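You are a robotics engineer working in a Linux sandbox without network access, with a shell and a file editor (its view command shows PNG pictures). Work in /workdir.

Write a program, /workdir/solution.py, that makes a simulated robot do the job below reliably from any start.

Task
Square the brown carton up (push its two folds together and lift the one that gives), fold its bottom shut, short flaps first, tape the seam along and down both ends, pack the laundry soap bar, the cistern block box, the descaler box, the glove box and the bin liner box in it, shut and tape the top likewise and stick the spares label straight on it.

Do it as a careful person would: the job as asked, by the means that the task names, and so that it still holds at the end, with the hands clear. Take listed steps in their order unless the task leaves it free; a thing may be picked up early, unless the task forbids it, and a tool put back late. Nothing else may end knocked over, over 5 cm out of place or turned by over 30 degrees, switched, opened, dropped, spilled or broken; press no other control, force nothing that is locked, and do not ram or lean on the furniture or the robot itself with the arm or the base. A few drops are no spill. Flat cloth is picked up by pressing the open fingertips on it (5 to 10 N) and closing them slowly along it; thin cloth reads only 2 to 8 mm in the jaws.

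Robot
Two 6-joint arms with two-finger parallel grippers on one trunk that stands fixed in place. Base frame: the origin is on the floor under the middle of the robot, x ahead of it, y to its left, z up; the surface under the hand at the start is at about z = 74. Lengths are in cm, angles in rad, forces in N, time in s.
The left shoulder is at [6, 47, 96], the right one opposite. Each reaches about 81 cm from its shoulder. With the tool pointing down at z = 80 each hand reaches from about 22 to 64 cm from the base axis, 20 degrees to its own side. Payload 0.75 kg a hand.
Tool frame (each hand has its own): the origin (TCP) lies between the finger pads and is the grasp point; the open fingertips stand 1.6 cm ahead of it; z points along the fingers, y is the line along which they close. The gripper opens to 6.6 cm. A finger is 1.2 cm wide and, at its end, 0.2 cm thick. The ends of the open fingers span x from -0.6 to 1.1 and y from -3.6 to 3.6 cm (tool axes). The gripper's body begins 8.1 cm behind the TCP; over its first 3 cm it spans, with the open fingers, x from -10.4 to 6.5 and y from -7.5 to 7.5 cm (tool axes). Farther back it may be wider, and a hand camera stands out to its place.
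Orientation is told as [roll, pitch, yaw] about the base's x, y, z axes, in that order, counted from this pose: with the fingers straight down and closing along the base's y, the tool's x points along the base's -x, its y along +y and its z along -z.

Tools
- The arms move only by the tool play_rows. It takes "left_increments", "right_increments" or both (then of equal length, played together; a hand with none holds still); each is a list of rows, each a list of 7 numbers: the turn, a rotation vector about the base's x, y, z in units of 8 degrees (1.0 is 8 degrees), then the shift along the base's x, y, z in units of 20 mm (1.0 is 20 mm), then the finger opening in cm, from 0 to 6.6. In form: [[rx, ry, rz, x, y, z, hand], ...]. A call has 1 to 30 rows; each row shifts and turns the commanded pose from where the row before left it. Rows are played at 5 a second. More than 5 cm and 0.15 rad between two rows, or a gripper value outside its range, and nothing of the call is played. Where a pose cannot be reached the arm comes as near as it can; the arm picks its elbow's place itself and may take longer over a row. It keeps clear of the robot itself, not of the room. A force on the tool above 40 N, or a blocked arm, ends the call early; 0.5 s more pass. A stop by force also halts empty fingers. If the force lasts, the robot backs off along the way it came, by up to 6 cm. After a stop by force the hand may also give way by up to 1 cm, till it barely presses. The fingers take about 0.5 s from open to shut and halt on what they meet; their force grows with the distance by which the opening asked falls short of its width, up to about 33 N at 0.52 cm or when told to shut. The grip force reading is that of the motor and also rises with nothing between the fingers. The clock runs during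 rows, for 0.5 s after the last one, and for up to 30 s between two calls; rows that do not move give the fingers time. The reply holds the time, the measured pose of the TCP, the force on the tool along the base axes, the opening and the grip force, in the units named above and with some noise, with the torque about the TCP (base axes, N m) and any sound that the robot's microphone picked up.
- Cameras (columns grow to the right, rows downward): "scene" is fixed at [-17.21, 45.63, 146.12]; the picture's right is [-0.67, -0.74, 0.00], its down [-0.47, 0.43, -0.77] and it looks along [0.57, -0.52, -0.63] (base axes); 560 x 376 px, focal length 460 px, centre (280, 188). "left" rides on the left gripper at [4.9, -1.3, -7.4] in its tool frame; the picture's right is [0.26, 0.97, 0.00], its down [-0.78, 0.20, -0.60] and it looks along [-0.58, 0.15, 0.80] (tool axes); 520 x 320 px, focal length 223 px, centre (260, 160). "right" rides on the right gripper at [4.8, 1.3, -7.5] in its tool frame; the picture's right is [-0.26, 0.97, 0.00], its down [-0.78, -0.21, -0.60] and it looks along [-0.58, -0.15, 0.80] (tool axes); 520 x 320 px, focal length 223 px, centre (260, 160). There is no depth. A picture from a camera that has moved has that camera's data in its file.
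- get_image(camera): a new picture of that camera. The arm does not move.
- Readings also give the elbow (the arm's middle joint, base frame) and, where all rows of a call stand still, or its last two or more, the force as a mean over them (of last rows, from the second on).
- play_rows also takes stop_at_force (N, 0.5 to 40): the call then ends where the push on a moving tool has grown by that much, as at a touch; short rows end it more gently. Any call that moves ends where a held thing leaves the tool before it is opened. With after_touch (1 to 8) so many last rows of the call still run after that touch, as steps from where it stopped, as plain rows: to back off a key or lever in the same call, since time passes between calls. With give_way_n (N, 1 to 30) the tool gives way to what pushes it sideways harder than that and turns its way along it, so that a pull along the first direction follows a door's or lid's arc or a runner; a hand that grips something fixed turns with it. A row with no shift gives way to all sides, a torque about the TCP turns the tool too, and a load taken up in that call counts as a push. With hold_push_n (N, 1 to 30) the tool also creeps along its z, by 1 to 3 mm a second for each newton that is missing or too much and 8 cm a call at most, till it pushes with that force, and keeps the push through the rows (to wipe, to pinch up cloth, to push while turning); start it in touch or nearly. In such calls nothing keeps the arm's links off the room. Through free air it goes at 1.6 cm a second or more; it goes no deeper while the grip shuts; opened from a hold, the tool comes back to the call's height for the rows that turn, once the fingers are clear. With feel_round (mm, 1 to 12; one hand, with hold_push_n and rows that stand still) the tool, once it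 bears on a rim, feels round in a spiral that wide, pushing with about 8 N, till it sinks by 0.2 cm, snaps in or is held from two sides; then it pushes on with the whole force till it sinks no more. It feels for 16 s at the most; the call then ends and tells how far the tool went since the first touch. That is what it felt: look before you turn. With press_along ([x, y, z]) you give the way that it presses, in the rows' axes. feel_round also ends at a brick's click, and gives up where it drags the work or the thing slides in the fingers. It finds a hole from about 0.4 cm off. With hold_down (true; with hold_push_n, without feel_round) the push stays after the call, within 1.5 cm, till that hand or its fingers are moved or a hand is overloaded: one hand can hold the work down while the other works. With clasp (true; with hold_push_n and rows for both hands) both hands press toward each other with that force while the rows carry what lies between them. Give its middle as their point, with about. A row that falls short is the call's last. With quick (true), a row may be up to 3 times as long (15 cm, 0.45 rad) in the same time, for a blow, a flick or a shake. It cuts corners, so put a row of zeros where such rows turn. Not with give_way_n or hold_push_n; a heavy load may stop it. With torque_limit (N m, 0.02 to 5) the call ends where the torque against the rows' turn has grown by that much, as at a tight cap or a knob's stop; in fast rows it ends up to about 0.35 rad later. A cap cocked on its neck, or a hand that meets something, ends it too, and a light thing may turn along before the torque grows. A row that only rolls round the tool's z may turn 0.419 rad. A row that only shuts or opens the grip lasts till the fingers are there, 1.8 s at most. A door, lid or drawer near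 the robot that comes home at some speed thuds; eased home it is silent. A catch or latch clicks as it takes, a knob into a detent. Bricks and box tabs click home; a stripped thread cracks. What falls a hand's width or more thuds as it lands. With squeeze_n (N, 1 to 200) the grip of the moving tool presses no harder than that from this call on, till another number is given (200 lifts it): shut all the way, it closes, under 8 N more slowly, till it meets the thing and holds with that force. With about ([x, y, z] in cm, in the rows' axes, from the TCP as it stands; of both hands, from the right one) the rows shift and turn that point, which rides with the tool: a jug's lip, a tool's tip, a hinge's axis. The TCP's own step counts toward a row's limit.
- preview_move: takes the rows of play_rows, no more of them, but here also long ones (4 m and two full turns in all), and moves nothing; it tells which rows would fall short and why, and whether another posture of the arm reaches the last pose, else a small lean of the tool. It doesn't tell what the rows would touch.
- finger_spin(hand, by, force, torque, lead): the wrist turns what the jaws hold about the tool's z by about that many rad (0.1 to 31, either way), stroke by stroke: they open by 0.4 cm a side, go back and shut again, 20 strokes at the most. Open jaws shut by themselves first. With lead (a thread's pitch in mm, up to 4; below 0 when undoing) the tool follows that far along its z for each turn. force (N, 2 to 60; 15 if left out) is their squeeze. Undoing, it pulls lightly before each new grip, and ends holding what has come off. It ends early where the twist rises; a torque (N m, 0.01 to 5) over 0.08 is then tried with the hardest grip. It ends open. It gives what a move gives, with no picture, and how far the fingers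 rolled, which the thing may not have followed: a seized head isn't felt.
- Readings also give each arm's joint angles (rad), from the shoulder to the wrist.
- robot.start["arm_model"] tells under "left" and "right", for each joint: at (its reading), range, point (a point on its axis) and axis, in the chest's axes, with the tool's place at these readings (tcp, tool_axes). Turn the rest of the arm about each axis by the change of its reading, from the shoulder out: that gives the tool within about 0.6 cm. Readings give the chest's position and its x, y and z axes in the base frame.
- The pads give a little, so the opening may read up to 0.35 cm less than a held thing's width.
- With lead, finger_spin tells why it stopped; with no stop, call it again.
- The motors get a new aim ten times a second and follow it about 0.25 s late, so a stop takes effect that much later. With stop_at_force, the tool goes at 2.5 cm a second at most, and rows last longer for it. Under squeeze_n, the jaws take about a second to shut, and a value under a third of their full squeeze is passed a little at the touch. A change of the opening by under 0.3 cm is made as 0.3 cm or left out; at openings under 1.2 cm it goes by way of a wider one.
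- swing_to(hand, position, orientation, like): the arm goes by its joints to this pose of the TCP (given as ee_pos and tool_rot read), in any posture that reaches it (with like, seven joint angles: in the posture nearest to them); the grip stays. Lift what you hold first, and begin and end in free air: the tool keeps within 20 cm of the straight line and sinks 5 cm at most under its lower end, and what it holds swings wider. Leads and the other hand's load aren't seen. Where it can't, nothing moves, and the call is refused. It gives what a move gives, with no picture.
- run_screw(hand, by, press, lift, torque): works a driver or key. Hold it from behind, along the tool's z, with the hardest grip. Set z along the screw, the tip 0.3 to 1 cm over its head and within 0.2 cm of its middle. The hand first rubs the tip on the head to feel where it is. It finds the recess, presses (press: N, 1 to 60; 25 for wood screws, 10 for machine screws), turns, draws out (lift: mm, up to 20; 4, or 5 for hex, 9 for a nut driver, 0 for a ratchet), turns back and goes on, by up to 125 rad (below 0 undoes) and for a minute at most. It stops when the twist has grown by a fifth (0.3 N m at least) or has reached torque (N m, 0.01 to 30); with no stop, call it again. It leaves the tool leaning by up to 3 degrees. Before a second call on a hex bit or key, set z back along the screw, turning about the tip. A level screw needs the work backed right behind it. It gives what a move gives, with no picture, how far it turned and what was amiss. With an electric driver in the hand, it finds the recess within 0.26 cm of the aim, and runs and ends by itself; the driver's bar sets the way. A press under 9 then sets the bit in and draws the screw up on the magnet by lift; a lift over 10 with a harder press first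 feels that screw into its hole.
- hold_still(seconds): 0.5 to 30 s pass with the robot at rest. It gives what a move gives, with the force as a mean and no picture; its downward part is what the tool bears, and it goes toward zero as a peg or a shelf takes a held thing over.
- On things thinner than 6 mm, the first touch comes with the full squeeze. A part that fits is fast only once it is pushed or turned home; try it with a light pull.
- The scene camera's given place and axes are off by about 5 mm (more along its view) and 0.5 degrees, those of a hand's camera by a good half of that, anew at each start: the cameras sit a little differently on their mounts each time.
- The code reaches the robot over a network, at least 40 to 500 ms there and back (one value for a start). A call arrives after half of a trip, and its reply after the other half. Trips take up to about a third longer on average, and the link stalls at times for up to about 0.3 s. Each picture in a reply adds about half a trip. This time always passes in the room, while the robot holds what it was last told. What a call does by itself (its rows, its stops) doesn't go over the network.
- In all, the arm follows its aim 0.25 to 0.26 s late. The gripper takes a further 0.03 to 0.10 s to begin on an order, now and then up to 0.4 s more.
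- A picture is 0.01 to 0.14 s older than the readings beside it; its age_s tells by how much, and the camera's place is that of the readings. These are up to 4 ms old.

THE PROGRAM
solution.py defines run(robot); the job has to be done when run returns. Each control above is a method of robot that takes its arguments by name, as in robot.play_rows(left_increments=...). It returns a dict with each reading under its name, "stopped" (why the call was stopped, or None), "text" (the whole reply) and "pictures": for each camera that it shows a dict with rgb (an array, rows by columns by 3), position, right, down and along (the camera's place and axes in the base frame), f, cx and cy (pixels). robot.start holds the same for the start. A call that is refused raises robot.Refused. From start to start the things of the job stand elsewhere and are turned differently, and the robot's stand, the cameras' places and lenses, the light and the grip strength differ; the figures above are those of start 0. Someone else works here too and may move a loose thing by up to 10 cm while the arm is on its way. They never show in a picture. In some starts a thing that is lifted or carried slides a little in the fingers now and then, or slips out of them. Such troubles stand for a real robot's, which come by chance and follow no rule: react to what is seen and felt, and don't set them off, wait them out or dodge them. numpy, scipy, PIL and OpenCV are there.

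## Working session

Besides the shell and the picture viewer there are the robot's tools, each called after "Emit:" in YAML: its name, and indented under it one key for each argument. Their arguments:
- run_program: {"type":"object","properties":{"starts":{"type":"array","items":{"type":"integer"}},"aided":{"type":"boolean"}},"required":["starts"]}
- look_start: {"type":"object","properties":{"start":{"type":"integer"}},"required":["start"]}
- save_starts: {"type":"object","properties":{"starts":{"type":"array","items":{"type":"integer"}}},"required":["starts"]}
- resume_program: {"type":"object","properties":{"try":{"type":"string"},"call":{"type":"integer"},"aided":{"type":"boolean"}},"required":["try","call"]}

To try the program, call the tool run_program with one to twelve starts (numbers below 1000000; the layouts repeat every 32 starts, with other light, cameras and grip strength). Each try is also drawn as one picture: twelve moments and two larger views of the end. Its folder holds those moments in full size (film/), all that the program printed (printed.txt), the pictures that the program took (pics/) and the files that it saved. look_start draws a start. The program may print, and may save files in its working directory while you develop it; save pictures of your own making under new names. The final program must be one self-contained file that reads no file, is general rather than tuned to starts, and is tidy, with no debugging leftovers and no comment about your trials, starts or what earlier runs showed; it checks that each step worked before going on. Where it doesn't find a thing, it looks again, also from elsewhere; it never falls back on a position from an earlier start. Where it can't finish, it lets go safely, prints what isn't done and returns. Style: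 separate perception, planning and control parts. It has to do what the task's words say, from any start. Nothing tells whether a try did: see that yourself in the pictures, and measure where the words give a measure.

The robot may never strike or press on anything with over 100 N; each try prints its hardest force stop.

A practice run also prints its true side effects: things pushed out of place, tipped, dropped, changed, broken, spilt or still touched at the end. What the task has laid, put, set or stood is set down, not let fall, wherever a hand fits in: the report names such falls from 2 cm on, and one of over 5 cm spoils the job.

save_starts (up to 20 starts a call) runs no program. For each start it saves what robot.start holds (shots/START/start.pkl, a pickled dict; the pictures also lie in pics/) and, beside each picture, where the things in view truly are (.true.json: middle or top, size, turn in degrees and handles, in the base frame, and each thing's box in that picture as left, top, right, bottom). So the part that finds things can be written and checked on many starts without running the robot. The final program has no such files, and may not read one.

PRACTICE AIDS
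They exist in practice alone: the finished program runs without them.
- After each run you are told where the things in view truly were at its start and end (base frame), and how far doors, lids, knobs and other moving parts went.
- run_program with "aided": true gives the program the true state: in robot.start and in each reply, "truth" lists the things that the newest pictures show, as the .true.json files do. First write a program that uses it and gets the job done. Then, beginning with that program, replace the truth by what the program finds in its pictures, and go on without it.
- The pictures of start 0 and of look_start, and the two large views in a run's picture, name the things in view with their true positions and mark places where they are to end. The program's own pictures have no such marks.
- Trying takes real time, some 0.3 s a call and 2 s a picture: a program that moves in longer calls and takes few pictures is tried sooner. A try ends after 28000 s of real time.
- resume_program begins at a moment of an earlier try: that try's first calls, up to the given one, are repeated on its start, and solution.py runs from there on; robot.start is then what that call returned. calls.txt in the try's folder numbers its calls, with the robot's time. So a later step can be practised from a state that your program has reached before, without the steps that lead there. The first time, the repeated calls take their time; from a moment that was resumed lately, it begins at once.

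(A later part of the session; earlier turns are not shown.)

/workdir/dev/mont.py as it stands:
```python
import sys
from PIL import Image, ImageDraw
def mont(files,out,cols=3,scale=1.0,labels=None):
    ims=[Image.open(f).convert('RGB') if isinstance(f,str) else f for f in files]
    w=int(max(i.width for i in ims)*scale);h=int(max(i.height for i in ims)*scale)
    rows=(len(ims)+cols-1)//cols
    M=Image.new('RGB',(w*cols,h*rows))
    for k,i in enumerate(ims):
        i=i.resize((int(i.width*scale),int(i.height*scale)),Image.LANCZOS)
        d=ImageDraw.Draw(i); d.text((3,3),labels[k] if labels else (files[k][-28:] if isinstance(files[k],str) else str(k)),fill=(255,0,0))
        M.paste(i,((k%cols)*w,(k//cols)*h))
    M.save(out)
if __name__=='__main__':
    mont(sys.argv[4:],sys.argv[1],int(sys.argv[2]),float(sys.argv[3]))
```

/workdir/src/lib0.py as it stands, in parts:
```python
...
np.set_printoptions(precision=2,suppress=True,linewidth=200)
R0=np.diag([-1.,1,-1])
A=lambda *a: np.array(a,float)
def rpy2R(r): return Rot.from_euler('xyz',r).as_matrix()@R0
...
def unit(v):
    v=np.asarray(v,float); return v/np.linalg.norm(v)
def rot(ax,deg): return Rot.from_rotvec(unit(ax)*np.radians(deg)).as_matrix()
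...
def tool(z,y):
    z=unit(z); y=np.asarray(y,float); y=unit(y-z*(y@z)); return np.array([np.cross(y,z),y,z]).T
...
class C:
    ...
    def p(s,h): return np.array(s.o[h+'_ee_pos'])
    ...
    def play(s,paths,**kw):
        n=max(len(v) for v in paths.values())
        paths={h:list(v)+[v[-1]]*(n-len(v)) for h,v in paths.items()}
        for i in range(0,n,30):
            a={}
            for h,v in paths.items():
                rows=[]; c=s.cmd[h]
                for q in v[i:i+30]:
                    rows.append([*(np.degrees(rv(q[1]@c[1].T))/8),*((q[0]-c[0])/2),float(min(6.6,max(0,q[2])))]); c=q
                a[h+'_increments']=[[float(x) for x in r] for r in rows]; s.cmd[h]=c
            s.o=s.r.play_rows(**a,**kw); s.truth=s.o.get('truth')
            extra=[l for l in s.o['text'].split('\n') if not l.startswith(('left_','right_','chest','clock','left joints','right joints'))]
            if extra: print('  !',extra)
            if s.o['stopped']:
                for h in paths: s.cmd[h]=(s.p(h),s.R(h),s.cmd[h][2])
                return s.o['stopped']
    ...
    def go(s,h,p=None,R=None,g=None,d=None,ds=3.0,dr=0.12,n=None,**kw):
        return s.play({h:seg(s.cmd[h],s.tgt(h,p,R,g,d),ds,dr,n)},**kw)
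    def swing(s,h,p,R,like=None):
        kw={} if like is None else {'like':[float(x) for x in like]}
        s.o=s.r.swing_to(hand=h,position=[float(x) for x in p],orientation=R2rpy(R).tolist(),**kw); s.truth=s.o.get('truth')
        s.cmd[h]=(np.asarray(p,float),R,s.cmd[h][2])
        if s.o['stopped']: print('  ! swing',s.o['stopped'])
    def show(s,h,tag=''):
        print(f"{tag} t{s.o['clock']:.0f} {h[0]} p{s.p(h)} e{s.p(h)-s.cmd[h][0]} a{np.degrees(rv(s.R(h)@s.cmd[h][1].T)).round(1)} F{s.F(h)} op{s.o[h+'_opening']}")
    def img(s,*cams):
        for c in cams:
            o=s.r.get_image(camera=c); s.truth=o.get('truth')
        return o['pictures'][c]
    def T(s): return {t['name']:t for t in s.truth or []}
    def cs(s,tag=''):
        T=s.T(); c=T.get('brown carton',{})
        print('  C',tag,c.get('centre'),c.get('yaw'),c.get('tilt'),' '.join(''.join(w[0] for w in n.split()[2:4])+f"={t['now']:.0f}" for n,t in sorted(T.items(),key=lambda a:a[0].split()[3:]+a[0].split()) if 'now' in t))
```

```bash
cd /workdir && head -36 runs/004_start0/printed.txt
```

```text
zero t1 r p[ 37.57 -17.89  97.57] e[-0.01  0.    0.  ] a[0. 0. 0.] F[-2.6 -2.1 -1.8] op6.59
zero t2 r p[ 37.57 -17.89  97.57] e[-0.01  0.    0.  ] a[0. 0. 0.] F[-2.7 -1.8 -1.4] op6.59
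zero t3 r p[ 37.57 -17.89  97.57] e[-0.01  0.    0.  ] a[0. 0. 0.] F[-2.7 -2.1 -2.2] op6.59
down t4 r p[ 37.65 -17.8   96.15] e[0.07 0.09 0.58] a[ 0.3 -0.3 -0.1] F[1.4 1.2 3.4] op6.59
down t4 r p[ 37.62 -17.85  94.17] e[0.04 0.04 0.6 ] a[ 0.3 -0.3 -0.1] F[ 0.1 -0.2  3. ] op6.59
down t5 r p[ 37.58 -17.88  92.23] e[0.   0.01 0.66] a[ 0.3 -0.3 -0.1] F[1.  1.2 2.2] op6.59
up t6 r p[ 37.38 -18.06  92.73] e[-0.2  -0.17 -0.84] a[-0.7  0.8  0. ] F[-0.5 -0.6 -5. ] op6.59
up t7 r p[ 37.46 -17.98  94.58] e[-0.12 -0.09 -0.99] a[-1.  1. -0.] F[ 0.7  0.9 -4.3] op6.59
up t8 r p[ 37.53 -17.91  96.68] e[-0.05 -0.02 -0.89] a[-0.9  0.9 -0. ] F[ 0.7  0.9 -4.8] op6.59
down t8 r p[ 37.55 -17.89  96.7 ] e[-0.03  0.   -0.57] a[-0.9  0.9 -0. ] F[ 5.   4.3 -1.2] op6.59
down t9 r p[ 37.66 -17.79  96.68] e[ 0.08  0.1  -0.29] a[-0.5  0.6 -0. ] F[4.7 5.  0.9] op6.59
down t10 r p[ 37.66 -17.79  96.47] e[ 0.08  0.1  -0.2 ] a[-0.4  0.5  0. ] F[6.3 5.2 0.7] op6.59
down t11 r p[ 37.66 -17.8   96.15] e[ 0.08  0.09 -0.22] a[-0.3  0.4  0. ] F[6.9 5.4 1. ] op6.59
y t11 r p[ 37.62 -17.76  96.14] e[ 0.04 -0.17 -0.23] a[-0.3  0.4  0. ] F[-3.3 -2.1 -3. ] op6.59
y t12 r p[ 37.54 -17.57  96.23] e[-0.04 -0.28 -0.14] a[-0.2  0.3 -0.1] F[-4.7 -4.8 -2.7] op6.59
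y t13 r p[ 37.59 -17.24  96.51] e[ 0.01 -0.25  0.14] a[ 0.1 -0.1 -0. ] F[-5.5 -6.6 -2.6] op6.59
y t14 r p[ 37.56 -16.89  96.48] e[-0.02 -0.2   0.11] a[ 0.  -0.   0.1] F[-6.1 -5.9 -2.6] op6.59
above t17 r p[ 30.1  -35.87  80.82] e[0.1  0.13 0.82] a[ 0.6 -0.5  0.1] F[1.6 1.3 2.9] op0.0
touch t18 r p[ 30.06 -35.88  80.39] e[0.06 0.12 0.79] a[ 0.6 -0.6  0.1] F[ 2.2 -0.2  3.2] op0.0
touch t19 r p[ 30.09 -35.87  79.91] e[0.09 0.13 0.71] a[ 0.6 -0.6  0.1] F[1.2 1.  3.4] op0.0
touch t20 r p[ 30.08 -35.88  79.55] e[0.08 0.12 0.75] a[ 0.7 -0.6 -0. ] F[1.7 0.4 3.8] op0.0
touch t21 r p[ 30.1  -35.85  79.14] e[0.1  0.15 0.74] a[ 0.7 -0.6 -0. ] F[1.6 1.3 3.6] op0.0
touch t21 r p[ 30.07 -35.87  78.77] e[0.07 0.13 0.77] a[ 0.7 -0.6 -0. ] F[1.5 1.3 3.7] op0.0
touch t22 r p[ 30.07 -35.86  78.28] e[0.07 0.14 0.68] a[ 0.6 -0.5 -0. ] F[1.2 0.9 3.2] op0.0
touch t23 r p[ 30.04 -35.86  77.95] e[0.04 0.14 0.75] a[ 0.7 -0.6 -0. ] F[1.8 1.3 4. ] op0.0
touch t24 r p[ 30.05 -35.87  77.52] e[0.05 0.13 0.72] a[ 0.7 -0.6 -0. ] F[1.5 0.3 3.9] op0.0
touch t24 r p[ 30.08 -35.88  77.13] e[0.08 0.12 0.73] a[ 0.7 -0.6 -0. ] F[1.5 1.7 3.2] op0.0
touch t25 r p[ 30.02 -35.9   76.64] e[0.02 0.1  0.64] a[ 0.6 -0.5 -0. ] F[1.  0.2 2.5] op0.0
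touch t26 r p[ 30.04 -35.87  76.26] e[0.04 0.13 0.66] a[ 0.7 -0.6 -0. ] F[0.5 0.3 4.3] op0.0
touch t27 r p[ 30.04 -35.88  75.88] e[0.04 0.12 0.68] a[ 0.6 -0.5 -0. ] F[1.  0.3 3.6] op0.0
touch t28 r p[ 30.07 -35.85  75.61] e[0.07 0.15 0.81] a[ 0.7 -0.6 -0. ] F[ 1.6 -0.9  8.5] op0.0
touch t28 r p[ 30.09 -35.87  75.59] e[0.09 0.13 1.19] a[ 0.7 -0.6 -0. ] F[-4.5 -3.5 28.5] op0.0
above t29 r p[ 29.53 -36.11  79.93] e[-0.47 -0.11 -0.07] a[ 0.3  0.5 -0. ] F[-1.3 -0.4 -5.6] op0.0
  ! ["stopped in row 12 (right hand): the force on the tool changed by as much as was asked; the commanded pose now lies on the row's line, as far along as the tool got"]
stopped in row 12 (right hand): the force on the tool changed by as much as was asked; the commanded pose now lies on the row's line, as far along as the tool got
stop t32 r p[ 30.09 -35.87  75.58] e[0. 0. 0.] a[0. 0. 0.] F[1.4 1.  2.3] op0.0
```

```bash
cd /workdir && cat >> src/lib0.py <<'E'
    def cam(s,h):
        if h=='left': p,r,d,a=[4.9,-1.3,-7.4],[.26,.97,0],[-.78,.2,-.6],[-.58,.15,.8]
        else: p,r,d,a=[4.8,1.3,-7.5],[-.26,.97,0],[-.78,-.21,-.6],[-.58,-.15,.8]
        return np.array(p),Rot.from_matrix(np.array([r,d,a]).T).as_matrix()
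    def q(s,h): return np.array(s.o[h+'_joint angles'])
    def look(s,h,eye,at,up=.3,shot=True):
        cp,cR=s.cam(h); v=cR@unit([0,-up,1]); a=unit(np.array(at,float)-eye); best=None
        B=Rot.align_vectors([a],[v])[0].as_matrix()
        for k in range(0,360,10):
            R=rot(a,k)@B; p=eye-R@cp; q=ik(h,p,R,s.q(h))
            if q is None: continue
            cost=abs(q[4])+.3*abs(q[6])+.2*abs(q[5]-1)
            if best is None or cost<best[0]: best=(cost,p,R,q)
        if best is None: print('  ! no look',eye); return
        try: s.swing(h,*best[1:])
        except s.r.Refused as e: print('  ! look refused',eye,e); return
        if shot: return s.img(h)
    def settle(s,h,p,R=None,n=2):
        for k in range(n):
            e=np.asarray(p)-s.p(h)
            if np.linalg.norm(e)<.12: break
            s.go(h,d=e,R=None if R is None else R@s.R(h).T@s.cmd[h][1])
import warnings; warnings.filterwarnings('ignore')
LO=A(-3.05,-1.81,0,.04,-3.05,-1.83,-3.05); HI=A(3.05,1.22,0,3.1,3.05,2.19,3.05)
MT=np.array([[0,0,1.],[0,1,0],[-1,0,0]])
def Rx(a): c,s=np.cos(a),np.sin(a); return np.array([[1,0,0],[0,c,-s],[0,s,c]])
def Ry(a): c,s=np.cos(a),np.sin(a); return np.array([[c,0,s],[0,1,0],[-s,0,c]])
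def Rz(a): c,s=np.cos(a),np.sin(a); return np.array([[c,-s,0],[s,c,0],[0,0,1]])
def iks(h,p,R,m=0.03):
    sg=1 if h=='right' else -1
    w=p-20*R[:,2]-A(6,-47*sg,96); r=np.hypot(w[0],w[1]); D=np.hypot(r,w[2])
    if D>60.4 or D<8: return []
    hd=np.arctan2(w[1],w[0]); a=np.arccos((30.58**2+D*D-900)/(2*30.58*D)); b=np.arccos((900+D*D-30.58**2)/(60*D)); el=np.arctan2(w[2],r)
    q2=np.pi/2-el-a-.196; fp=b-el; q4=fp+np.pi/2-q2
    W=(Rz(hd)@Ry(fp)).T@R@MT.T; out=[]
    for f in(1,-1):
        q6=f*np.arccos(np.clip(W[0,0],-1,1)); q5=np.arctan2(f*W[1,0],-f*W[2,0]); q7=np.arctan2(f*W[0,1],f*W[0,2])
        q=A(sg*hd,q2,0,q4,sg*q5,q6,sg*q7); mm=A(m,m,0,m,m,m,m)
        if (q>=LO+mm).all() and (q<=HI-mm).all(): out.append(q)
    return out
def ik(h,p,R,near=None):
    o=iks(h,np.asarray(p,float),R)
    if not o: return None
    return min(o,key=lambda q: np.abs(q-near).sum() if near is not None else abs(q[4]))
E
python3 - <<'E'
exec(open('/workdir/src/lib0.py').read())
np.set_printoptions(precision=3)
print(ik('left',[31.27,16.36,80.29],rpy2R([0.063,-0.253,-1.318])),[0.853, 0.328, 0.0, 2.112, 0.127, 0.45, -0.565])
print(ik('right',[56.43, -59.2, 83.27],rpy2R([-0.049, -0.249, 1.709])),[-0.33, 0.764, 0.0, 1.178, 0.255, 1.278, -2.117])
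E
dev/b <<'E'
def run(robot):
    c=C(robot); h='right'
    c.go(h,p=[38,-8,92],g=0)
    c.look('left',A(38,20,98),A(38,-8,98),.35)
    c.go(h,R=rot(Z,90)@R0); c.img('left')
    c.go(h,g=6.6,n=4); c.img('left')
    gx=rot(Z,13)@X; gy=rot(Z,13)@Y
    P=A(35.1,-55.7,76.1)+gx*3; R=tool(-Z,gy)
    c.go(h,p=P+8*Z,R=R,g=5); c.go(h,p=P+3*Z); c.settle(h,P+3*Z); c.img('right'); c.go(h,d=-3*Z,ds=1); c.show(h,'at')
    c.go(h,g=0,n=4); c.show(h,'shut'); print(c.o['right_grip_force']); c.img('right')
    c.go(h,d=12*Z,ds=1); c.show(h,'lift'); print(c.o['right_moment']); c.img('right','scene'); print(c.T().get('red tape gun'))
    c.go(h,d=-2*Z,ds=1); c.show(h,'low'); print(c.o['right_moment'])
E
```

```text
[ 0.853  0.327  0.     2.112  0.128  0.452 -0.565] [0.853, 0.328, 0.0, 2.112, 0.127, 0.45, -0.565]
[-0.331  0.764  0.     1.178  0.255  1.278 -2.117] [-0.33, 0.764, 0.0, 1.178, 0.255, 1.278, -2.117]
```

Emit:
run_program:
  starts: [0]
  aided: true

```text
start 0: the program ran to its end; ended at 23 s after 18 calls; force stops 0; side effects: sp gun is still touched; picture: runs/005_start0/film.png
truly, at the start (base frame, cm): brown carton middle [37.3, -2.0, 74.2], turned -77.0 degrees; laundry soap bar middle [43.0, 17.2, 75.7], turned 16.0 degrees; brown carton inside top [32.7, -3.0, 82.8], turned -77.0 degrees; cistern block box middle [50.9, 35.1, 75.5], turned -167.0 degrees; descaler box middle [34.7, 29.3, 75.8], turned 161.0 degrees; glove box middle [46.1, -34.0, 75.9], turned 0.0 degrees; bin liner box middle [59.2, -32.0, 76.0], turned 16.0 degrees; spares label middle [57.9, 20.6, 81.5], turned -105.0 degrees; brown carton back wall middle [41.1, -18.5, 75.2], turned to 178.0 degrees (shut 90.0, open 0.0); brown carton back bottom flap middle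 [31.7, -20.7, 75.2], turned to 0.0 degrees (shut 90.0, open 0.0); brown carton back top flap middle [50.5, -16.4, 75.2], turned to 0.0 degrees (shut 90.0, open 0.0); brown carton front bottom flap middle [27.9, -4.1, 74.2], turned to 0.0 degrees (shut 90.0, open 0.0); brown carton left wall middle [36.5, 1.5, 74.9], turned to 2.0 degrees (shut 90.0, open 0.0); brown carton left bottom flap middle [27.5, -0.6, 74.9], turned to 0.0 degrees (shut 90.0, open 0.0); brown carton front top flap middle [46.7, 0.2, 74.2], turned to 0.0 degrees (shut 90.0, open 0.0); brown carton left top flap middle [45.5, 3.5, 74.9], turned to 0.0 degrees (shut 90.0, open 0.0)
truly, at the end (base frame, cm): brown carton middle [37.3, -2.0, 74.2], turned -77.0 degrees; laundry soap bar middle [43.0, 17.2, 75.7], turned 16.0 degrees; brown carton inside top [32.7, -3.0, 82.8], turned -77.0 degrees; cistern block box middle [50.9, 35.1, 75.5], turned -167.0 degrees; descaler box middle [34.7, 29.3, 75.8], turned 161.0 degrees; glove box middle [46.1, -34.0, 75.9], turned 0.0 degrees; bin liner box middle [59.2, -32.0, 76.0], turned 16.0 degrees; spares label middle [57.9, 20.6, 81.5], turned -105.0 degrees; red tape gun middle [43.6, -51.7, 83.4], turned 14.0 degrees; brown carton left wall middle [36.5, 1.5, 74.9], turned to 2.0 degrees (shut 90.0, open 0.0); brown carton left top flap middle [45.5, 3.5, 74.9], turned to 0.0 degrees (shut 90.0, open 0.0); brown carton left bottom flap middle [27.5, -0.6, 74.9], turned to 0.0 degrees (shut 90.0, open 0.0); brown carton front top flap middle [46.7, 0.2, 74.2], turned to 0.0 degrees (shut 90.0, open 0.0); brown carton front bottom flap middle [27.9, -4.1, 74.2], turned to 0.0 degrees (shut 90.0, open 0.0); label feeder middle [60.4, 20.0, 77.7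], turned -105.0 degrees; brown carton back bottom flap middle [31.7, -20.7, 75.2], turned to 0.0 degrees (shut 90.0, open 0.0)
truly, parts that move: brown carton back wall turns from 90 (shut) to 0 (open) degrees: 178 at the start, 178 to 178 on the way, 178 at the end; brown carton back bottom flap turns from 90 (shut) to 0 (open) degrees: 0 at the start, 0 to 0 on the way, 0 at the end; brown carton back top flap turns from 90 (shut) to 0 (open) degrees: 0 at the start, 0 to 0 on the way, 0 at the end; brown carton front bottom flap turns from 90 (shut) to 0 (open) degrees: 0 at the start, 0 to 0 on the way, 0 at the end; brown carton left wall turns from 90 (shut) to 0 (open) degrees: 2 at the start, 2 to 2 on the way, 2 at the end; brown carton left bottom flap turns from 90 (shut) to 0 (open) degrees: 0 at the start, 0 to 0 on the way, 0 at the end; brown carton front top flap turns from 90 (shut) to 0 (open) degrees: 0 at the start, 0 to 0 on the way, 0 at the end; brown carton left top flap turns from 90 (shut) to 0 (open) degrees: 0 at the start, 0 to 0 on the way, 0 at the end
at t17 r p[ 38.09 -54.99  76.08] e[-0.02  0.15  0.78] a[ 1.  -0.4  0.2] F[ 2.1 -0.5  2.4] op5.0
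shut t19 r p[ 38.07 -55.02  76.  ] e[-0.04  0.12  0.7 ] a[ 0.8 -0.5  0. ] F[2.3 0.1 2.5] op2.23
33.0
lift t22 r p[ 37.4  -54.83  86.68] e[-0.71  0.31 -0.62] a[ 1.5  1.8 -0. ] F[  1.4  -0.4 -10.3] op2.16
[-0.19, -0.04, 0.0]
{'name': 'red tape gun', 'centre': [42.7, -51.6, 84.0], 'size': [30.7, 12.5, 5.8], 'yaw': 15.0, 'tilt': 31, 'foot_top_z': [73.3, 94.6], 'handles': [[35.5, -55.3, 88.9]]}
low t23 r p[ 38.17 -55.    86.04] e[0.06 0.14 0.74] a[ 0.9 -0.2 -0.1] F[0.4 0.1 3.7] op2.16
[-0.07, 0.03, -0.04]
```

```bash
cd /workdir && cat > dev/v <<'E'
#!/usr/bin/env python3
"""v [cols] [scale] [slice] : montage of the pictures of the newest run (hand pictures turned upright)"""
import sys,glob,os,json
sys.path.insert(0,'/workdir/dev')
from mont import mont
from PIL import Image
run=os.environ.get('RUN')
run=sorted(glob.glob(f'/workdir/runs/{run}*'))[-1] if run else max(glob.glob('/workdir/runs/*'),key=lambda d:int(os.path.basename(d).split('_')[0]))
f=sorted([x for x in glob.glob(run+'/pics/*.png') if '/000_' not in x],key=lambda x:int(os.path.basename(x).split('_')[0]))
cols=int(sys.argv[1]) if len(sys.argv)>1 else 3; sc=float(sys.argv[2]) if len(sys.argv)>2 else 1
if len(sys.argv)>3:
    a=sys.argv[3]
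    if ':' in a: f=eval('f['+a+']')
    elif a.isalpha(): f=[x for x in f if a in os.path.basename(x)]
    elif '-' in a: lo,hi=map(int,a.split('-')); f=[x for x in f if lo<=int(os.path.basename(x).split('_')[0])<=hi]
    else: f=[x for x in f if int(os.path.basename(x).split('_')[0]) in eval('['+a+']')]
ims=[]
for x in f:
    i=Image.open(x).convert('RGB')
    j=x[:-4]+'.json'
    if os.path.exists(j) and json.load(open(j))['down'][2]>0: i=i.rotate(180)
    ims.append(i)
print(run,len(f))
mont(ims,'/workdir/v/a.png',cols,sc,[os.path.basename(x) for x in f])
E
chmod +x dev/v; dev/v 3 1
```

```text
/workdir/runs/005_start0 7
```

View /workdir/v/a.png

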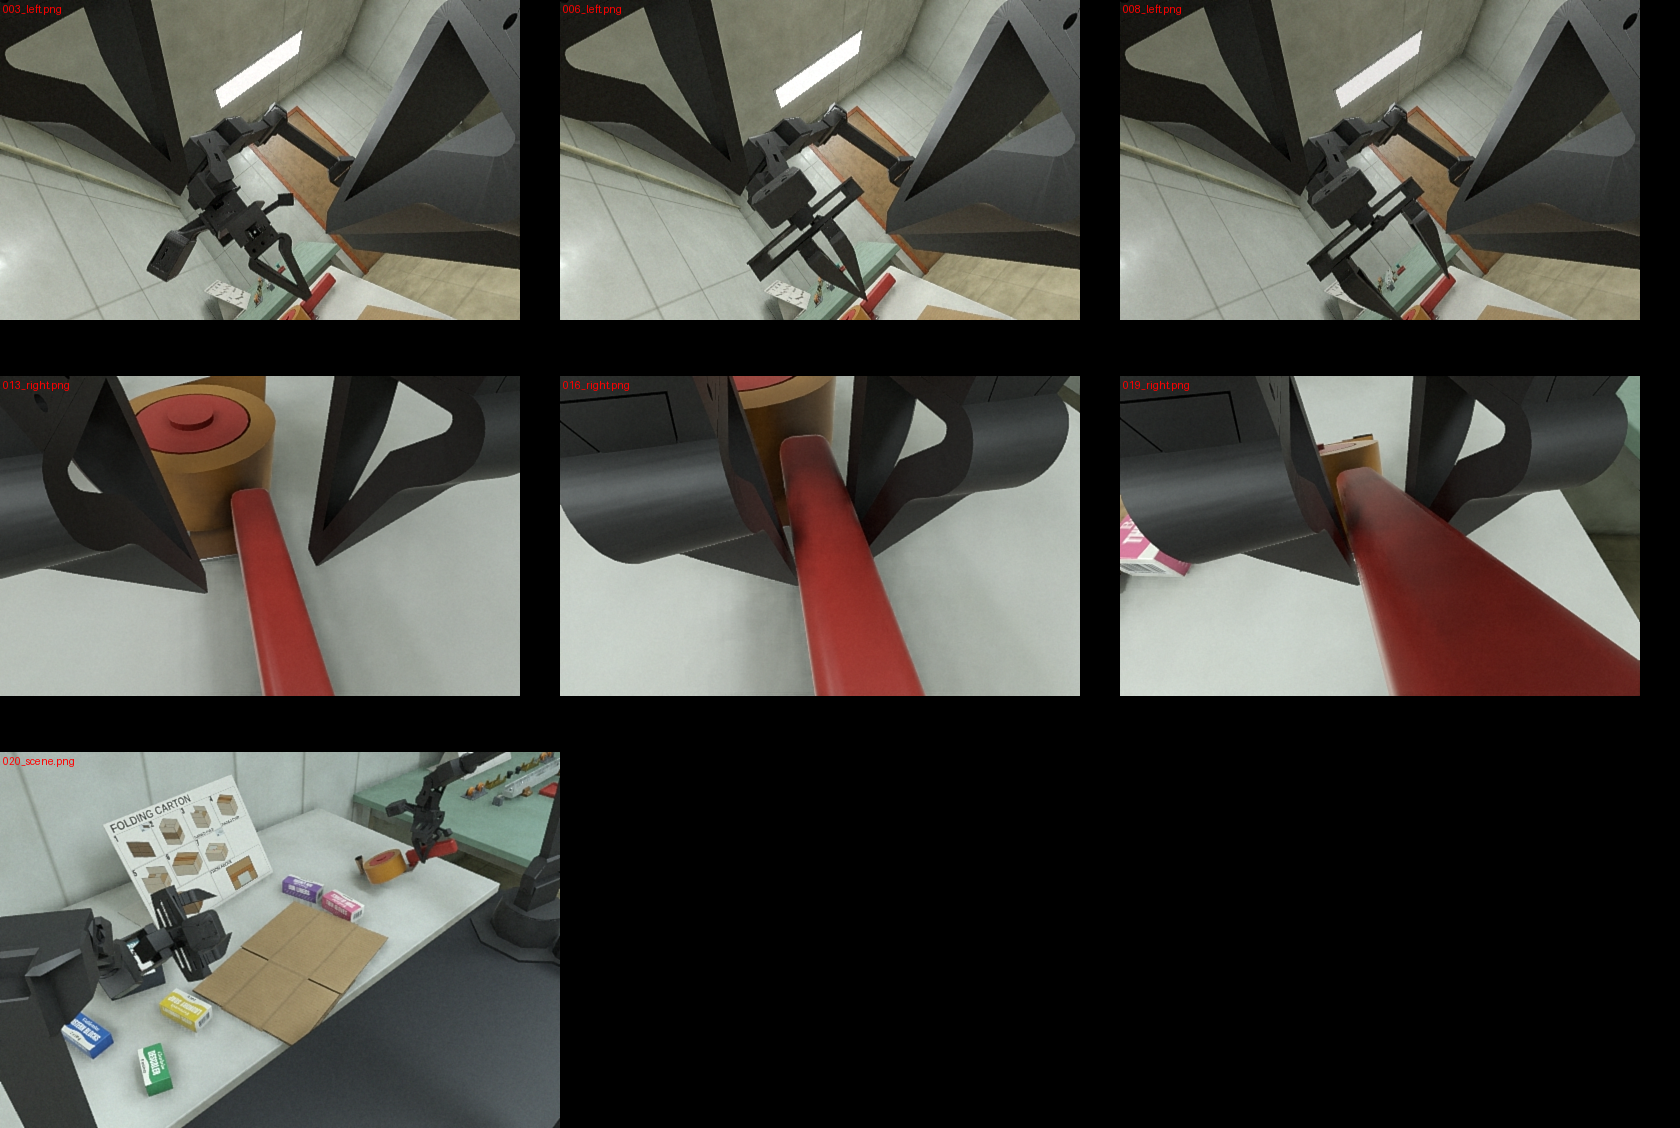

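```bash
cd /workdir && dev/b <<'E'
def run(robot):
    c=C(robot); h='right'
    c.go(h,p=[36,-50,95]); c.img('right')
    for dx,z,tilt in [(4.2,76.9,0),(4.2,77.6,0),(4.2,75.9,0),(4.8,76.9,25),(4.8,76.2,25),(5.0,76.9,40),(5.0,76.0,40),(3,76.9,25)]:
        g=c.T()['red tape gun']; gx=rot(Z,g['yaw'])@X; gy=rot(Z,g['yaw'])@Y
        P=A(*g['handles'][0])+gx*dx; P[2]=z; R=rot(gy,-tilt)@tool(-Z,gy)
        c.go(h,p=P+8*Z,R=R,g=3.6); c.go(h,p=P+4*Z); c.settle(h,P+4*Z); c.go(h,d=-4*Z,ds=1); c.show(h,'at')
        c.go(h,g=0,n=4)
        c.go(h,d=7*Z,ds=1); c.go(h,n=10); c.img('right'); g=c.T().get('red tape gun'); print(dx,z,tilt,c.o['right_opening'],g)
        c.go(h,d=-7*Z,ds=1); c.go(h,g=3.6,n=4); c.go(h,d=[0,0,14]); c.go(h,p=[36,-50,95],R=R0,g=6.6); c.img('right')
E
```

```text
(no output)
```

Emit:
run_program:
  starts: [0]
  aided: true

```text
start 0: the program ran to its end; ended at 149 s after 109 calls; force stops 5, the hardest at 49 N; side effects: none; picture: runs/006_start0/film.png
truly, at the start (base frame, cm): brown carton middle [37.3, -2.0, 74.2], turned -77.0 degrees; laundry soap bar middle [43.0, 17.2, 75.7], turned 16.0 degrees; brown carton inside top [32.7, -3.0, 82.8], turned -77.0 degrees; cistern block box middle [50.9, 35.1, 75.5], turned -167.0 degrees; descaler box middle [34.7, 29.3, 75.8], turned 161.0 degrees; glove box middle [46.1, -34.0, 75.9], turned 0.0 degrees; bin liner box middle [59.2, -32.0, 76.0], turned 16.0 degrees; spares label middle [57.9, 20.6, 81.5], turned -105.0 degrees; brown carton back wall middle [41.1, -18.5, 75.2], turned to 178.0 degrees (shut 90.0, open 0.0); brown carton back bottom flap middle [31.7, -20.7, 75.2], turned to 0.0 degrees (shut 90.0, open 0.0); brown carton back top flap middle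 [50.5, -16.4, 75.2], turned to 0.0 degrees (shut 90.0, open 0.0); brown carton front bottom flap middle [27.9, -4.1, 74.2], turned to 0.0 degrees (shut 90.0, open 0.0); brown carton left wall middle [36.5, 1.5, 74.9], turned to 2.0 degrees (shut 90.0, open 0.0); brown carton left bottom flap middle [27.5, -0.6, 74.9], turned to 0.0 degrees (shut 90.0, open 0.0); brown carton front top flap middle [46.7, 0.2, 74.2], turned to 0.0 degrees (shut 90.0, open 0.0); brown carton left top flap middle [45.5, 3.5, 74.9], turned to 0.0 degrees (shut 90.0, open 0.0)
truly, at the end (base frame, cm): brown carton middle [37.3, -2.0, 74.2], turned -77.0 degrees; laundry soap bar middle [43.0, 17.2, 75.7], turned 16.0 degrees; brown carton inside top [32.7, -3.0, 82.8], turned -77.0 degrees; cistern block box middle [50.9, 35.1, 75.5], turned -167.0 degrees; descaler box middle [34.7, 29.3, 75.8], turned 161.0 degrees; glove box middle [46.1, -34.0, 75.9], turned 0.0 degrees; bin liner box middle [59.2, -32.0, 76.0], turned 16.0 degrees; spares label middle [57.9, 20.6, 81.5], turned -105.0 degrees; red tape gun middle [49.6, -52.2, 76.9], turned 35.0 degrees; brown carton right bottom flap middle [32.8, -24.0, 74.5], turned to -0.0 degrees (shut 90.0, open 0.0); brown carton left wall middle [36.5, 1.5, 74.9], turned to 2.0 degrees (shut 90.0, open 0.0); brown carton left top flap middle [45.5, 3.5, 74.9], turned to 0.0 degrees (shut 90.0, open 0.0); label feeder middle [60.4, 20.0, 77.7], turned -105.0 degrees; brown carton right wall middle [41.9, -22.0, 74.5], turned to 2.0 degrees (shut 90.0, open 0.0); brown carton back bottom flap middle [31.7, -20.7, 75.2], turned to 0.0 degrees (shut 90.0, open 0.0); brown carton left bottom flap middle [27.5, -0.6, 74.9], turned to 0.0 degrees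 (shut 90.0, open 0.0)
truly, parts that move: brown carton back wall turns from 90 (shut) to 0 (open) degrees: 178 at the start, 178 to 178 on the way, 178 at the end; brown carton back bottom flap turns from 90 (shut) to 0 (open) degrees: 0 at the start, 0 to 0 on the way, 0 at the end; brown carton back top flap turns from 90 (shut) to 0 (open) degrees: 0 at the start, 0 to 0 on the way, 0 at the end; brown carton front bottom flap turns from 90 (shut) to 0 (open) degrees: 0 at the start, 0 to 0 on the way, 0 at the end; brown carton left wall turns from 90 (shut) to 0 (open) degrees: 2 at the start, 2 to 2 on the way, 2 at the end; brown carton left bottom flap turns from 90 (shut) to 0 (open) degrees: 0 at the start, 0 to 0 on the way, 0 at the end; brown carton front top flap turns from 90 (shut) to 0 (open) degrees: 0 at the start, 0 to 0 on the way, 0 at the end; brown carton left top flap turns from 90 (shut) to 0 (open) degrees: 0 at the start, 0 to 0 on the way, 0 at the end
5.75  80.44] e[0. 0. 0.] a[0. 0. 0.] F[ 3.1 -2.5 -0.6] op3.64
  ! ['stops so far: 3, the hardest at 49 N']
  ! ['stops so far: 3, the hardest at 49 N']
  ! ['stops so far: 3, the hardest at 49 N']
5.0 76.9 40 0.0 {'name': 'red tape gun', 'centre': [47.2, -52.0, 76.9], 'size': [30.7, 12.5, 5.8], 'yaw': 27.0, 'tilt': 0, 'foot_top_z': [74.0, 79.8], 'handles': [[39.6, -57.8, 76.9]]}
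  ! ['stops so far: 3, the hardest at 49 N']
  ! ['stops so far: 3, the hardest at 49 N']
  ! ['stops so far: 3, the hardest at 49 N']
  ! ['stops so far: 3, the hardest at 49 N']
  ! ['stops so far: 3, the hardest at 49 N']
  ! ['stops so far: 3, the hardest at 49 N']
  ! ['stops so far: 3, the hardest at 49 N']
  ! ['stops so far: 3, the hardest at 49 N']
  ! ['stops so far: 4, the hardest at 49 N', 'stopped in row 3 (right hand): the force on the tool passed its limit at 47 N (the readings are from after the stop); the commanded pose is now the measured one']
at t116 r p[ 45.17 -55.86  80.44] e[0. 0. 0.] a[0. 0. 0.] F[ 2.8 -1.   1.4] op3.64
  ! ['stops so far: 4, the hardest at 49 N']
  ! ['stops so far: 4, the hardest at 49 N']
  ! ['stops so far: 4, the hardest at 49 N']
5.0 76.0 40 0.0 {'name': 'red tape gun', 'centre': [48.4, -52.1, 76.9], 'size': [30.7, 12.5, 5.8], 'yaw': 27.0, 'tilt': 0, 'foot_top_z': [74.0, 79.8], 'handles': [[40.8, -57.9, 76.9]]}
  ! ['stops so far: 4, the hardest at 49 N']
  ! ['stops so far: 4, the hardest at 49 N']
  ! ['stops so far: 4, the hardest at 49 N']
  ! ['stops so far: 4, the hardest at 49 N']
  ! ['stops so far: 4, the hardest at 49 N']
  ! ['stops so far: 4, the hardest at 49 N']
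  ! ['stops so far: 4, the hardest at 49 N']
  ! ['stops so far: 4, the hardest at 49 N']
  ! ['stops so far: 5, the hardest at 49 N', 'stopped in row 4 (right hand): the force on the tool passed its limit at 43 N (the readings are from after the stop); the commanded pose is now the measured one']
at t135 r p[ 44.98 -57.19  80.24] e[0. 0. 0.] a[0. 0. 0.] F[2.6 0.6 1.5] op3.6
  ! ['stops so far: 5, the hardest at 49 N']
  ! ['stops so far: 5, the hardest at 49 N']
  ! ['stops so far: 5, the hardest at 49 N']
3 76.9 25 0.0 {'name': 'red tape gun', 'centre': [49.6, -52.2, 76.9], 'size': [30.7, 12.5, 5.8], 'yaw': 35.0, 'tilt': 0, 'foot_top_z': [74.0, 79.8], 'handles': [[43.0, -59.0, 76.9]]}
  ! ['stops so far: 5, the hardest at 49 N']
  ! ['stops so far: 5, the hardest at 49 N']
  ! ['stops so far: 5, the hardest at 49 N']
  ! ['stops so far: 5, the hardest at 49 N']
```

```bash
cd /workdir && cut -c1-220 runs/006*/printed.txt; dev/v 4 .8 1::2
```

```text
at t7 r p[ 39.13 -54.71  76.88] e[0.08 0.18 0.76] a[ 1.1 -0.2  0.1] F[0.4 0.5 2.7] op3.6
4.2 76.9 0 2.16 {'name': 'red tape gun', 'centre': [42.6, -51.4, 81.7], 'size': [30.7, 12.5, 5.8], 'yaw': 16.0, 'tilt': 7, 'foot_top_z': [76.9, 86.6], 'handles': [[34.2, -55.6, 82.9]]}
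at t24 r p[ 39.17 -54.69  77.59] e[0.07 0.14 0.8 ] a[ 1.  -0.  -0.1] F[ 2.6 -1.4  3.2] op3.56
4.2 77.6 0 2.16 {'name': 'red tape gun', 'centre': [42.5, -51.2, 81.9], 'size': [30.7, 12.5, 5.8], 'yaw': 19.0, 'tilt': 7, 'foot_top_z': [77.2, 86.6], 'handles': [[34.2, -55.8, 82.9]]}
at t42 r p[ 39.1  -54.66  75.93] e[0.06 0.11 0.77] a[ 0.9 -0.2  0.1] F[ 1.8 -0.1  4.1] op3.56
4.2 75.9 0 2.16 {'name': 'red tape gun', 'centre': [42.4, -50.7, 80.8], 'size': [30.7, 12.5, 5.8], 'yaw': 22.0, 'tilt': 18, 'foot_top_z': [72.8, 88.7], 'handles': [[34.8, -55.6, 83.8]]}
  ! ['stops so far: 1, the hardest at 49 N', 'stopped in row 4 (right hand): the force on the tool passed its limit at 49 N (the readings are from after the stop); the commanded pose is now the measured one']
at t59 r p[ 40.8  -54.76  80.5 ] e[0. 0. 0.] a[0. 0. 0.] F[1.4 1.4 1.9] op3.6
  ! ['stops so far: 1, the hardest at 49 N']
  ! ['stops so far: 1, the hardest at 49 N']
  ! ['stops so far: 1, the hardest at 49 N']
4.8 76.9 25 0.0 {'name': 'red tape gun', 'centre': [44.6, -51.4, 76.9], 'size': [30.7, 12.5, 5.8], 'yaw': 23.0, 'tilt': 0, 'foot_top_z': [74.0, 79.8], 'handles': [[36.7, -56.7, 76.9]]}
  ! ['stops so far: 1, the hardest at 49 N']
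  ! ['stops so far: 1, the hardest at 49 N']
  ! ['stops so far: 1, the hardest at 49 N']
  ! ['stops so far: 1, the hardest at 49 N']
  ! ['stops so far: 1, the hardest at 49 N']
  ! ['stops so far: 1, the hardest at 49 N']
  ! ['stops so far: 1, the hardest at 49 N']
  ! ['stops so far: 1, the hardest at 49 N']
  ! ['stops so far: 2, the hardest at 49 N', 'stopped in row 3 (right hand): the force on the tool passed its limit at 47 N (the readings are from after the stop); the commanded pose is now the measured one']
at t78 r p[ 42.16 -55.17  80.47] e[0. 0. 0.] a[0. 0. 0.] F[0.9 1.7 2.2] op3.6
  ! ['stops so far: 2, the hardest at 49 N']
  ! ['stops so far: 2, the hardest at 49 N']
  ! ['stops so far: 2, the hardest at 49 N']
4.8 76.2 25 0.0 {'name': 'red tape gun', 'centre': [45.9, -51.8, 76.9], 'size': [30.7, 12.5, 5.8], 'yaw': 26.0, 'tilt': 0, 'foot_top_z': [74.0, 79.8], 'handles': [[38.3, -57.5, 76.9]]}
  ! ['stops so far: 2, the hardest at 49 N']
  ! ['stops so far: 2, the hardest at 49 N']
  ! ['stops so far: 2, the hardest at 49 N']
  ! ['stops so far: 2, the hardest at 49 N']
  ! ['stops so far: 2, the hardest at 49 N']
  ! ['stops so far: 2, the hardest at 49 N']
  ! ['stops so far: 2, the hardest at 49 N']
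  ! ['stops so far: 3, the hardest at 49 N', 'stopped in row 4 (right hand): the force on the tool passed its limit at 45 N (the readings are from after the stop); the commanded pose is now the measured one']
at t96 r p[ 44.05 -55.75  80.44] e[0. 0. 0.] a[0. 0. 0.] F[ 3.1 -2.5 -0.6] op3.64
  ! ['stops so far: 3, the hardest at 49 N']
  ! ['stops so far: 3, the hardest at 49 N']
  ! ['stops so far: 3, the hardest at 49 N']
5.0 76.9 40 0.0 {'name': 'red tape gun', 'centre': [47.2, -52.0, 76.9], 'size': [30.7, 12.5, 5.8], 'yaw': 27.0, 'tilt': 0, 'foot_top_z': [74.0, 79.8], 'handles': [[39.6, -57.8, 76.9]]}
  ! ['stops so far: 3, the hardest at 49 N']
  ! ['stops so far: 3, the hardest at 49 N']
  ! ['stops so far: 3, the hardest at 49 N']
  ! ['stops so far: 3, the hardest at 49 N']
  ! ['stops so far: 3, the hardest at 49 N']
  ! ['stops so far: 3, the hardest at 49 N']
  ! ['stops so far: 3, the hardest at 49 N']
  ! ['stops so far: 3, the hardest at 49 N']
  ! ['stops so far: 4, the hardest at 49 N', 'stopped in row 3 (right hand): the force on the tool passed its limit at 47 N (the readings are from after the stop); the commanded pose is now the measured one']
at t116 r p[ 45.17 -55.86  80.44] e[0. 0. 0.] a[0. 0. 0.] F[ 2.8 -1.   1.4] op3.64
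  ! ['stops so far: 4, the hardest at 49 N']
  ! ['stops so far: 4, the hardest at 49 N']
  ! ['stops so far: 4, the hardest at 49 N']
5.0 76.0 40 0.0 {'name': 'red tape gun', 'centre': [48.4, -52.1, 76.9], 'size': [30.7, 12.5, 5.8], 'yaw': 27.0, 'tilt': 0, 'foot_top_z': [74.0, 79.8], 'handles': [[40.8, -57.9, 76.9]]}
  ! ['stops so far: 4, the hardest at 49 N']
  ! ['stops so far: 4, the hardest at 49 N']
  ! ['stops so far: 4, the hardest at 49 N']
  ! ['stops so far: 4, the hardest at 49 N']
  ! ['stops so far: 4, the hardest at 49 N']
  ! ['stops so far: 4, the hardest at 49 N']
  ! ['stops so far: 4, the hardest at 49 N']
  ! ['stops so far: 4, the hardest at 49 N']
  ! ['stops so far: 5, the hardest at 49 N', 'stopped in row 4 (right hand): the force on the tool passed its limit at 43 N (the readings are from after the stop); the commanded pose is now the measured one']
at t135 r p[ 44.98 -57.19  80.24] e[0. 0. 0.] a[0. 0. 0.] F[2.6 0.6 1.5] op3.6
  ! ['stops so far: 5, the hardest at 49 N']
  ! ['stops so far: 5, the hardest at 49 N']
  ! ['stops so far: 5, the hardest at 49 N']
3 76.9 25 0.0 {'name': 'red tape gun', 'centre': [49.6, -52.2, 76.9], 'size': [30.7, 12.5, 5.8], 'yaw': 35.0, 'tilt': 0, 'foot_top_z': [74.0, 79.8], 'handles': [[43.0, -59.0, 76.9]]}
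  ! ['stops so far: 5, the hardest at 49 N']
  ! ['stops so far: 5, the hardest at 49 N']
  ! ['stops so far: 5, the hardest at 49 N']
  ! ['stops so far: 5, the hardest at 49 N']
/workdir/runs/006_start0 8
```

View /workdir/v/a.png

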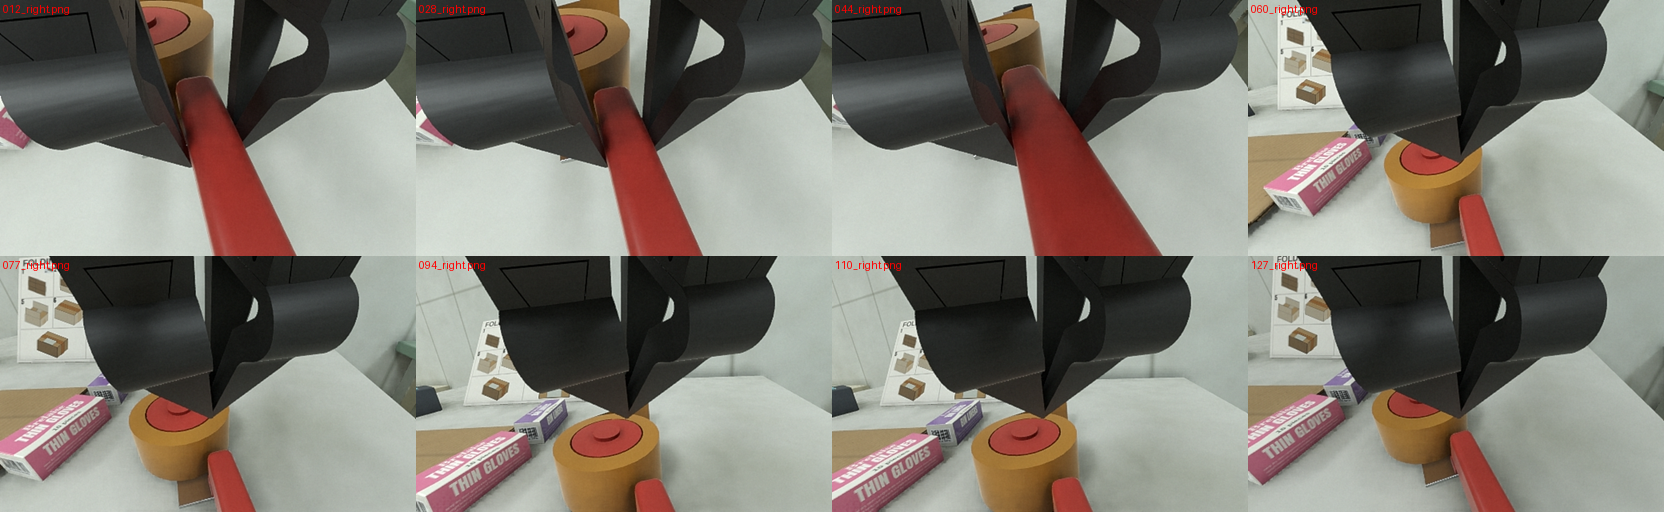

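```bash
cd /workdir && python3 - <<'E'
import re
s=open('src/lib0.py').read()
s=s.replace("R0=np.diag","import builtins\n_L=open('log.txt','w')\ndef print(*a): builtins.print(*a,file=_L,flush=True)\nR0=np.diag",1)
s=s.replace("'left joints','right joints'","'left joints','right joints','stops so'")
open('src/lib0.py','w').write(s)
E
cat > dev/l <<'E'
#!/bin/bash
d=$(ls -d /workdir/runs/* | sort -V | tail -1); echo $d $(tail -1 $d/calls.txt); cut -c1-${1:-200} $d/log.txt
E
chmod +x dev/l
cat > dev/rect.py <<'E'
import json,numpy as np,cv2
from PIL import Image
def load(f):
    c=json.load(open(f[:-4]+'.json')); c['rgb']=np.array(Image.open(f).convert('RGB')); return c
def rect(c,o,u,v,ur,vr,s=30,grid=1):
    U,V=np.meshgrid(np.arange(ur[0],ur[1],1/s),np.arange(vr[1],vr[0],-1/s))
    P=np.array(o)+U[...,None]*np.array(u)+V[...,None]*np.array(v)
    q=(P-c['position'])@np.array([c['right'],c['down'],c['along']]).T
    m=(q[...,:2]/q[...,2:]*c['f']+[c['cx']-.5,c['cy']-.5]).astype('f4')
    im=cv2.remap(c['rgb'],m[...,0],m[...,1],cv2.INTER_CUBIC)
    for a in range(int(ur[0]),int(ur[1]),grid):
        for b in range(int(vr[0]),int(vr[1])+1,grid):
            cv2.circle(im,(int((a-ur[0])*s),int((vr[1]-b)*s)),3 if a%5==0 and b%5==0 else 1,(0,0,255) if (a,b)!=(0,0) else (0,255,0),-1)
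    return im
E
python3 - <<'E'
import sys; sys.path.insert(0,'/workdir/dev')
from rect import *
c=load('/workdir/runs/003_start0/pics/012_right.png'); a=np.radians(13); u=[np.cos(a),np.sin(a),0]; v=[-u[1],u[0],0]
c2=load('/workdir/shots/3/pics/000_scene.png')
Image.fromarray(np.vstack([rect(c,[43.8,-52,z],u,v,(-17,18),(-7,8)) for z in (79.4,74.2)])).save('/workdir/v/a.png')
E
```

```text
(no output)
```

View /workdir/v/a.png

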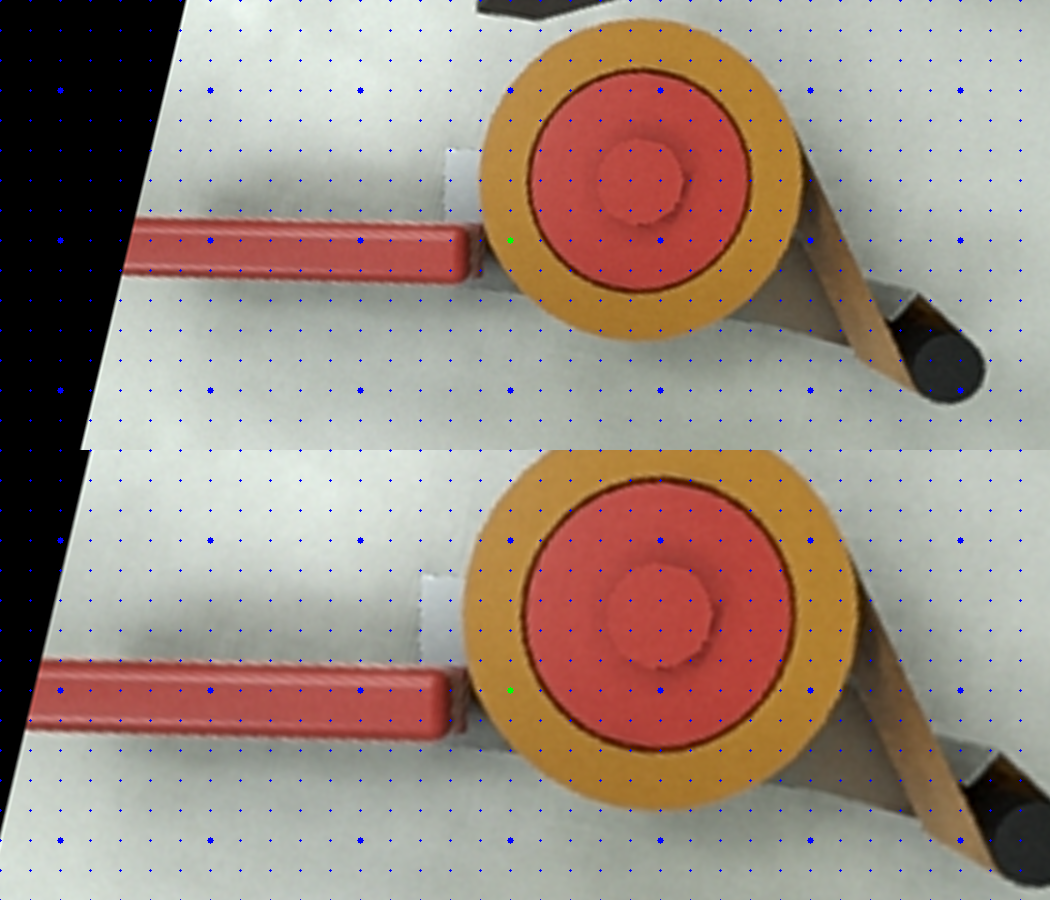

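```bash
cd /workdir && cat >> src/lib0.py <<'E'
def gunpose(roller,t,lean,off=(19.25,-3.3,-.4)):
    f=np.radians(lean); u=-Z*np.cos(f)-t*np.sin(f); v=-t*np.cos(f)+Z*np.sin(f); w=np.cross(u,v)
    return roller-u*off[0]-v*off[1]-w*off[2],tool(-w,v)
def pickgun(c,dx=4.4,z=77.3):
    h='right'; c.go(h,p=[36,-50,95],R=R0,g=6.6); c.img('right')
    g=c.T()['red tape gun']; gx=rot(Z,g['yaw'])@X; gy=rot(Z,g['yaw'])@Y
    P=A(*g['handles'][0])+gx*dx; P[2]=z; R=tool(-Z,gy)
    c.go(h,p=P+8*Z,R=R,g=3.6); c.go(h,p=P+4*Z); c.settle(h,P+4*Z); c.go(h,d=-4*Z,ds=1)
    c.go(h,g=0,n=4); c.go(h,d=5*Z,ds=1); c.go(h,d=20*Z)
def gs(c,tag=''):
    g=c.T().get('red tape gun')
    if g:
        R=c.R('right'); p=c.p('right')
        print('  G',tag,R.T@(A(*g['centre'])-p),R.T@(A(*g['handles'][0])-p),g['tilt'],'M',c.o['right_moment'])
E
dev/b <<'E'
def run(robot):
    c=C(robot); h='right'
    pickgun(c); gs(c)
    p,R=gunpose(A(42,-26,84),Y,30)
    print(iks(h,p,R))
    c.swing(h,p,R,like=ik(h,p,R,c.q(h))); c.show(h); print(c.q(h)); c.img('right','scene'); gs(c)
    c.look('left',A(50,14,92),A(42,-20,76)); 
    for z in [79,78,77.4,76.8,76.4,76.2,76.0,75.8]:
        c.go(h,*gunpose(A(42,-26,z),Y,30)); c.show(h,z); gs(c)
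    c.img('left')
    for y in [-25,-23,-20,-17,-14]:
        c.go(h,*gunpose(A(42,y,z),Y,30),ds=.5); c.show(h,y); gs(c); c.cs()
    c.img('left','scene')
    for y,z in [(-13,78),(-11,80),(-9,82)]:
        c.go(h,*gunpose(A(42,y,z),Y,30),ds=.5); c.show(h,y); gs(c); c.cs()
    c.img('left','scene')
E
```

```text
(no output)
```

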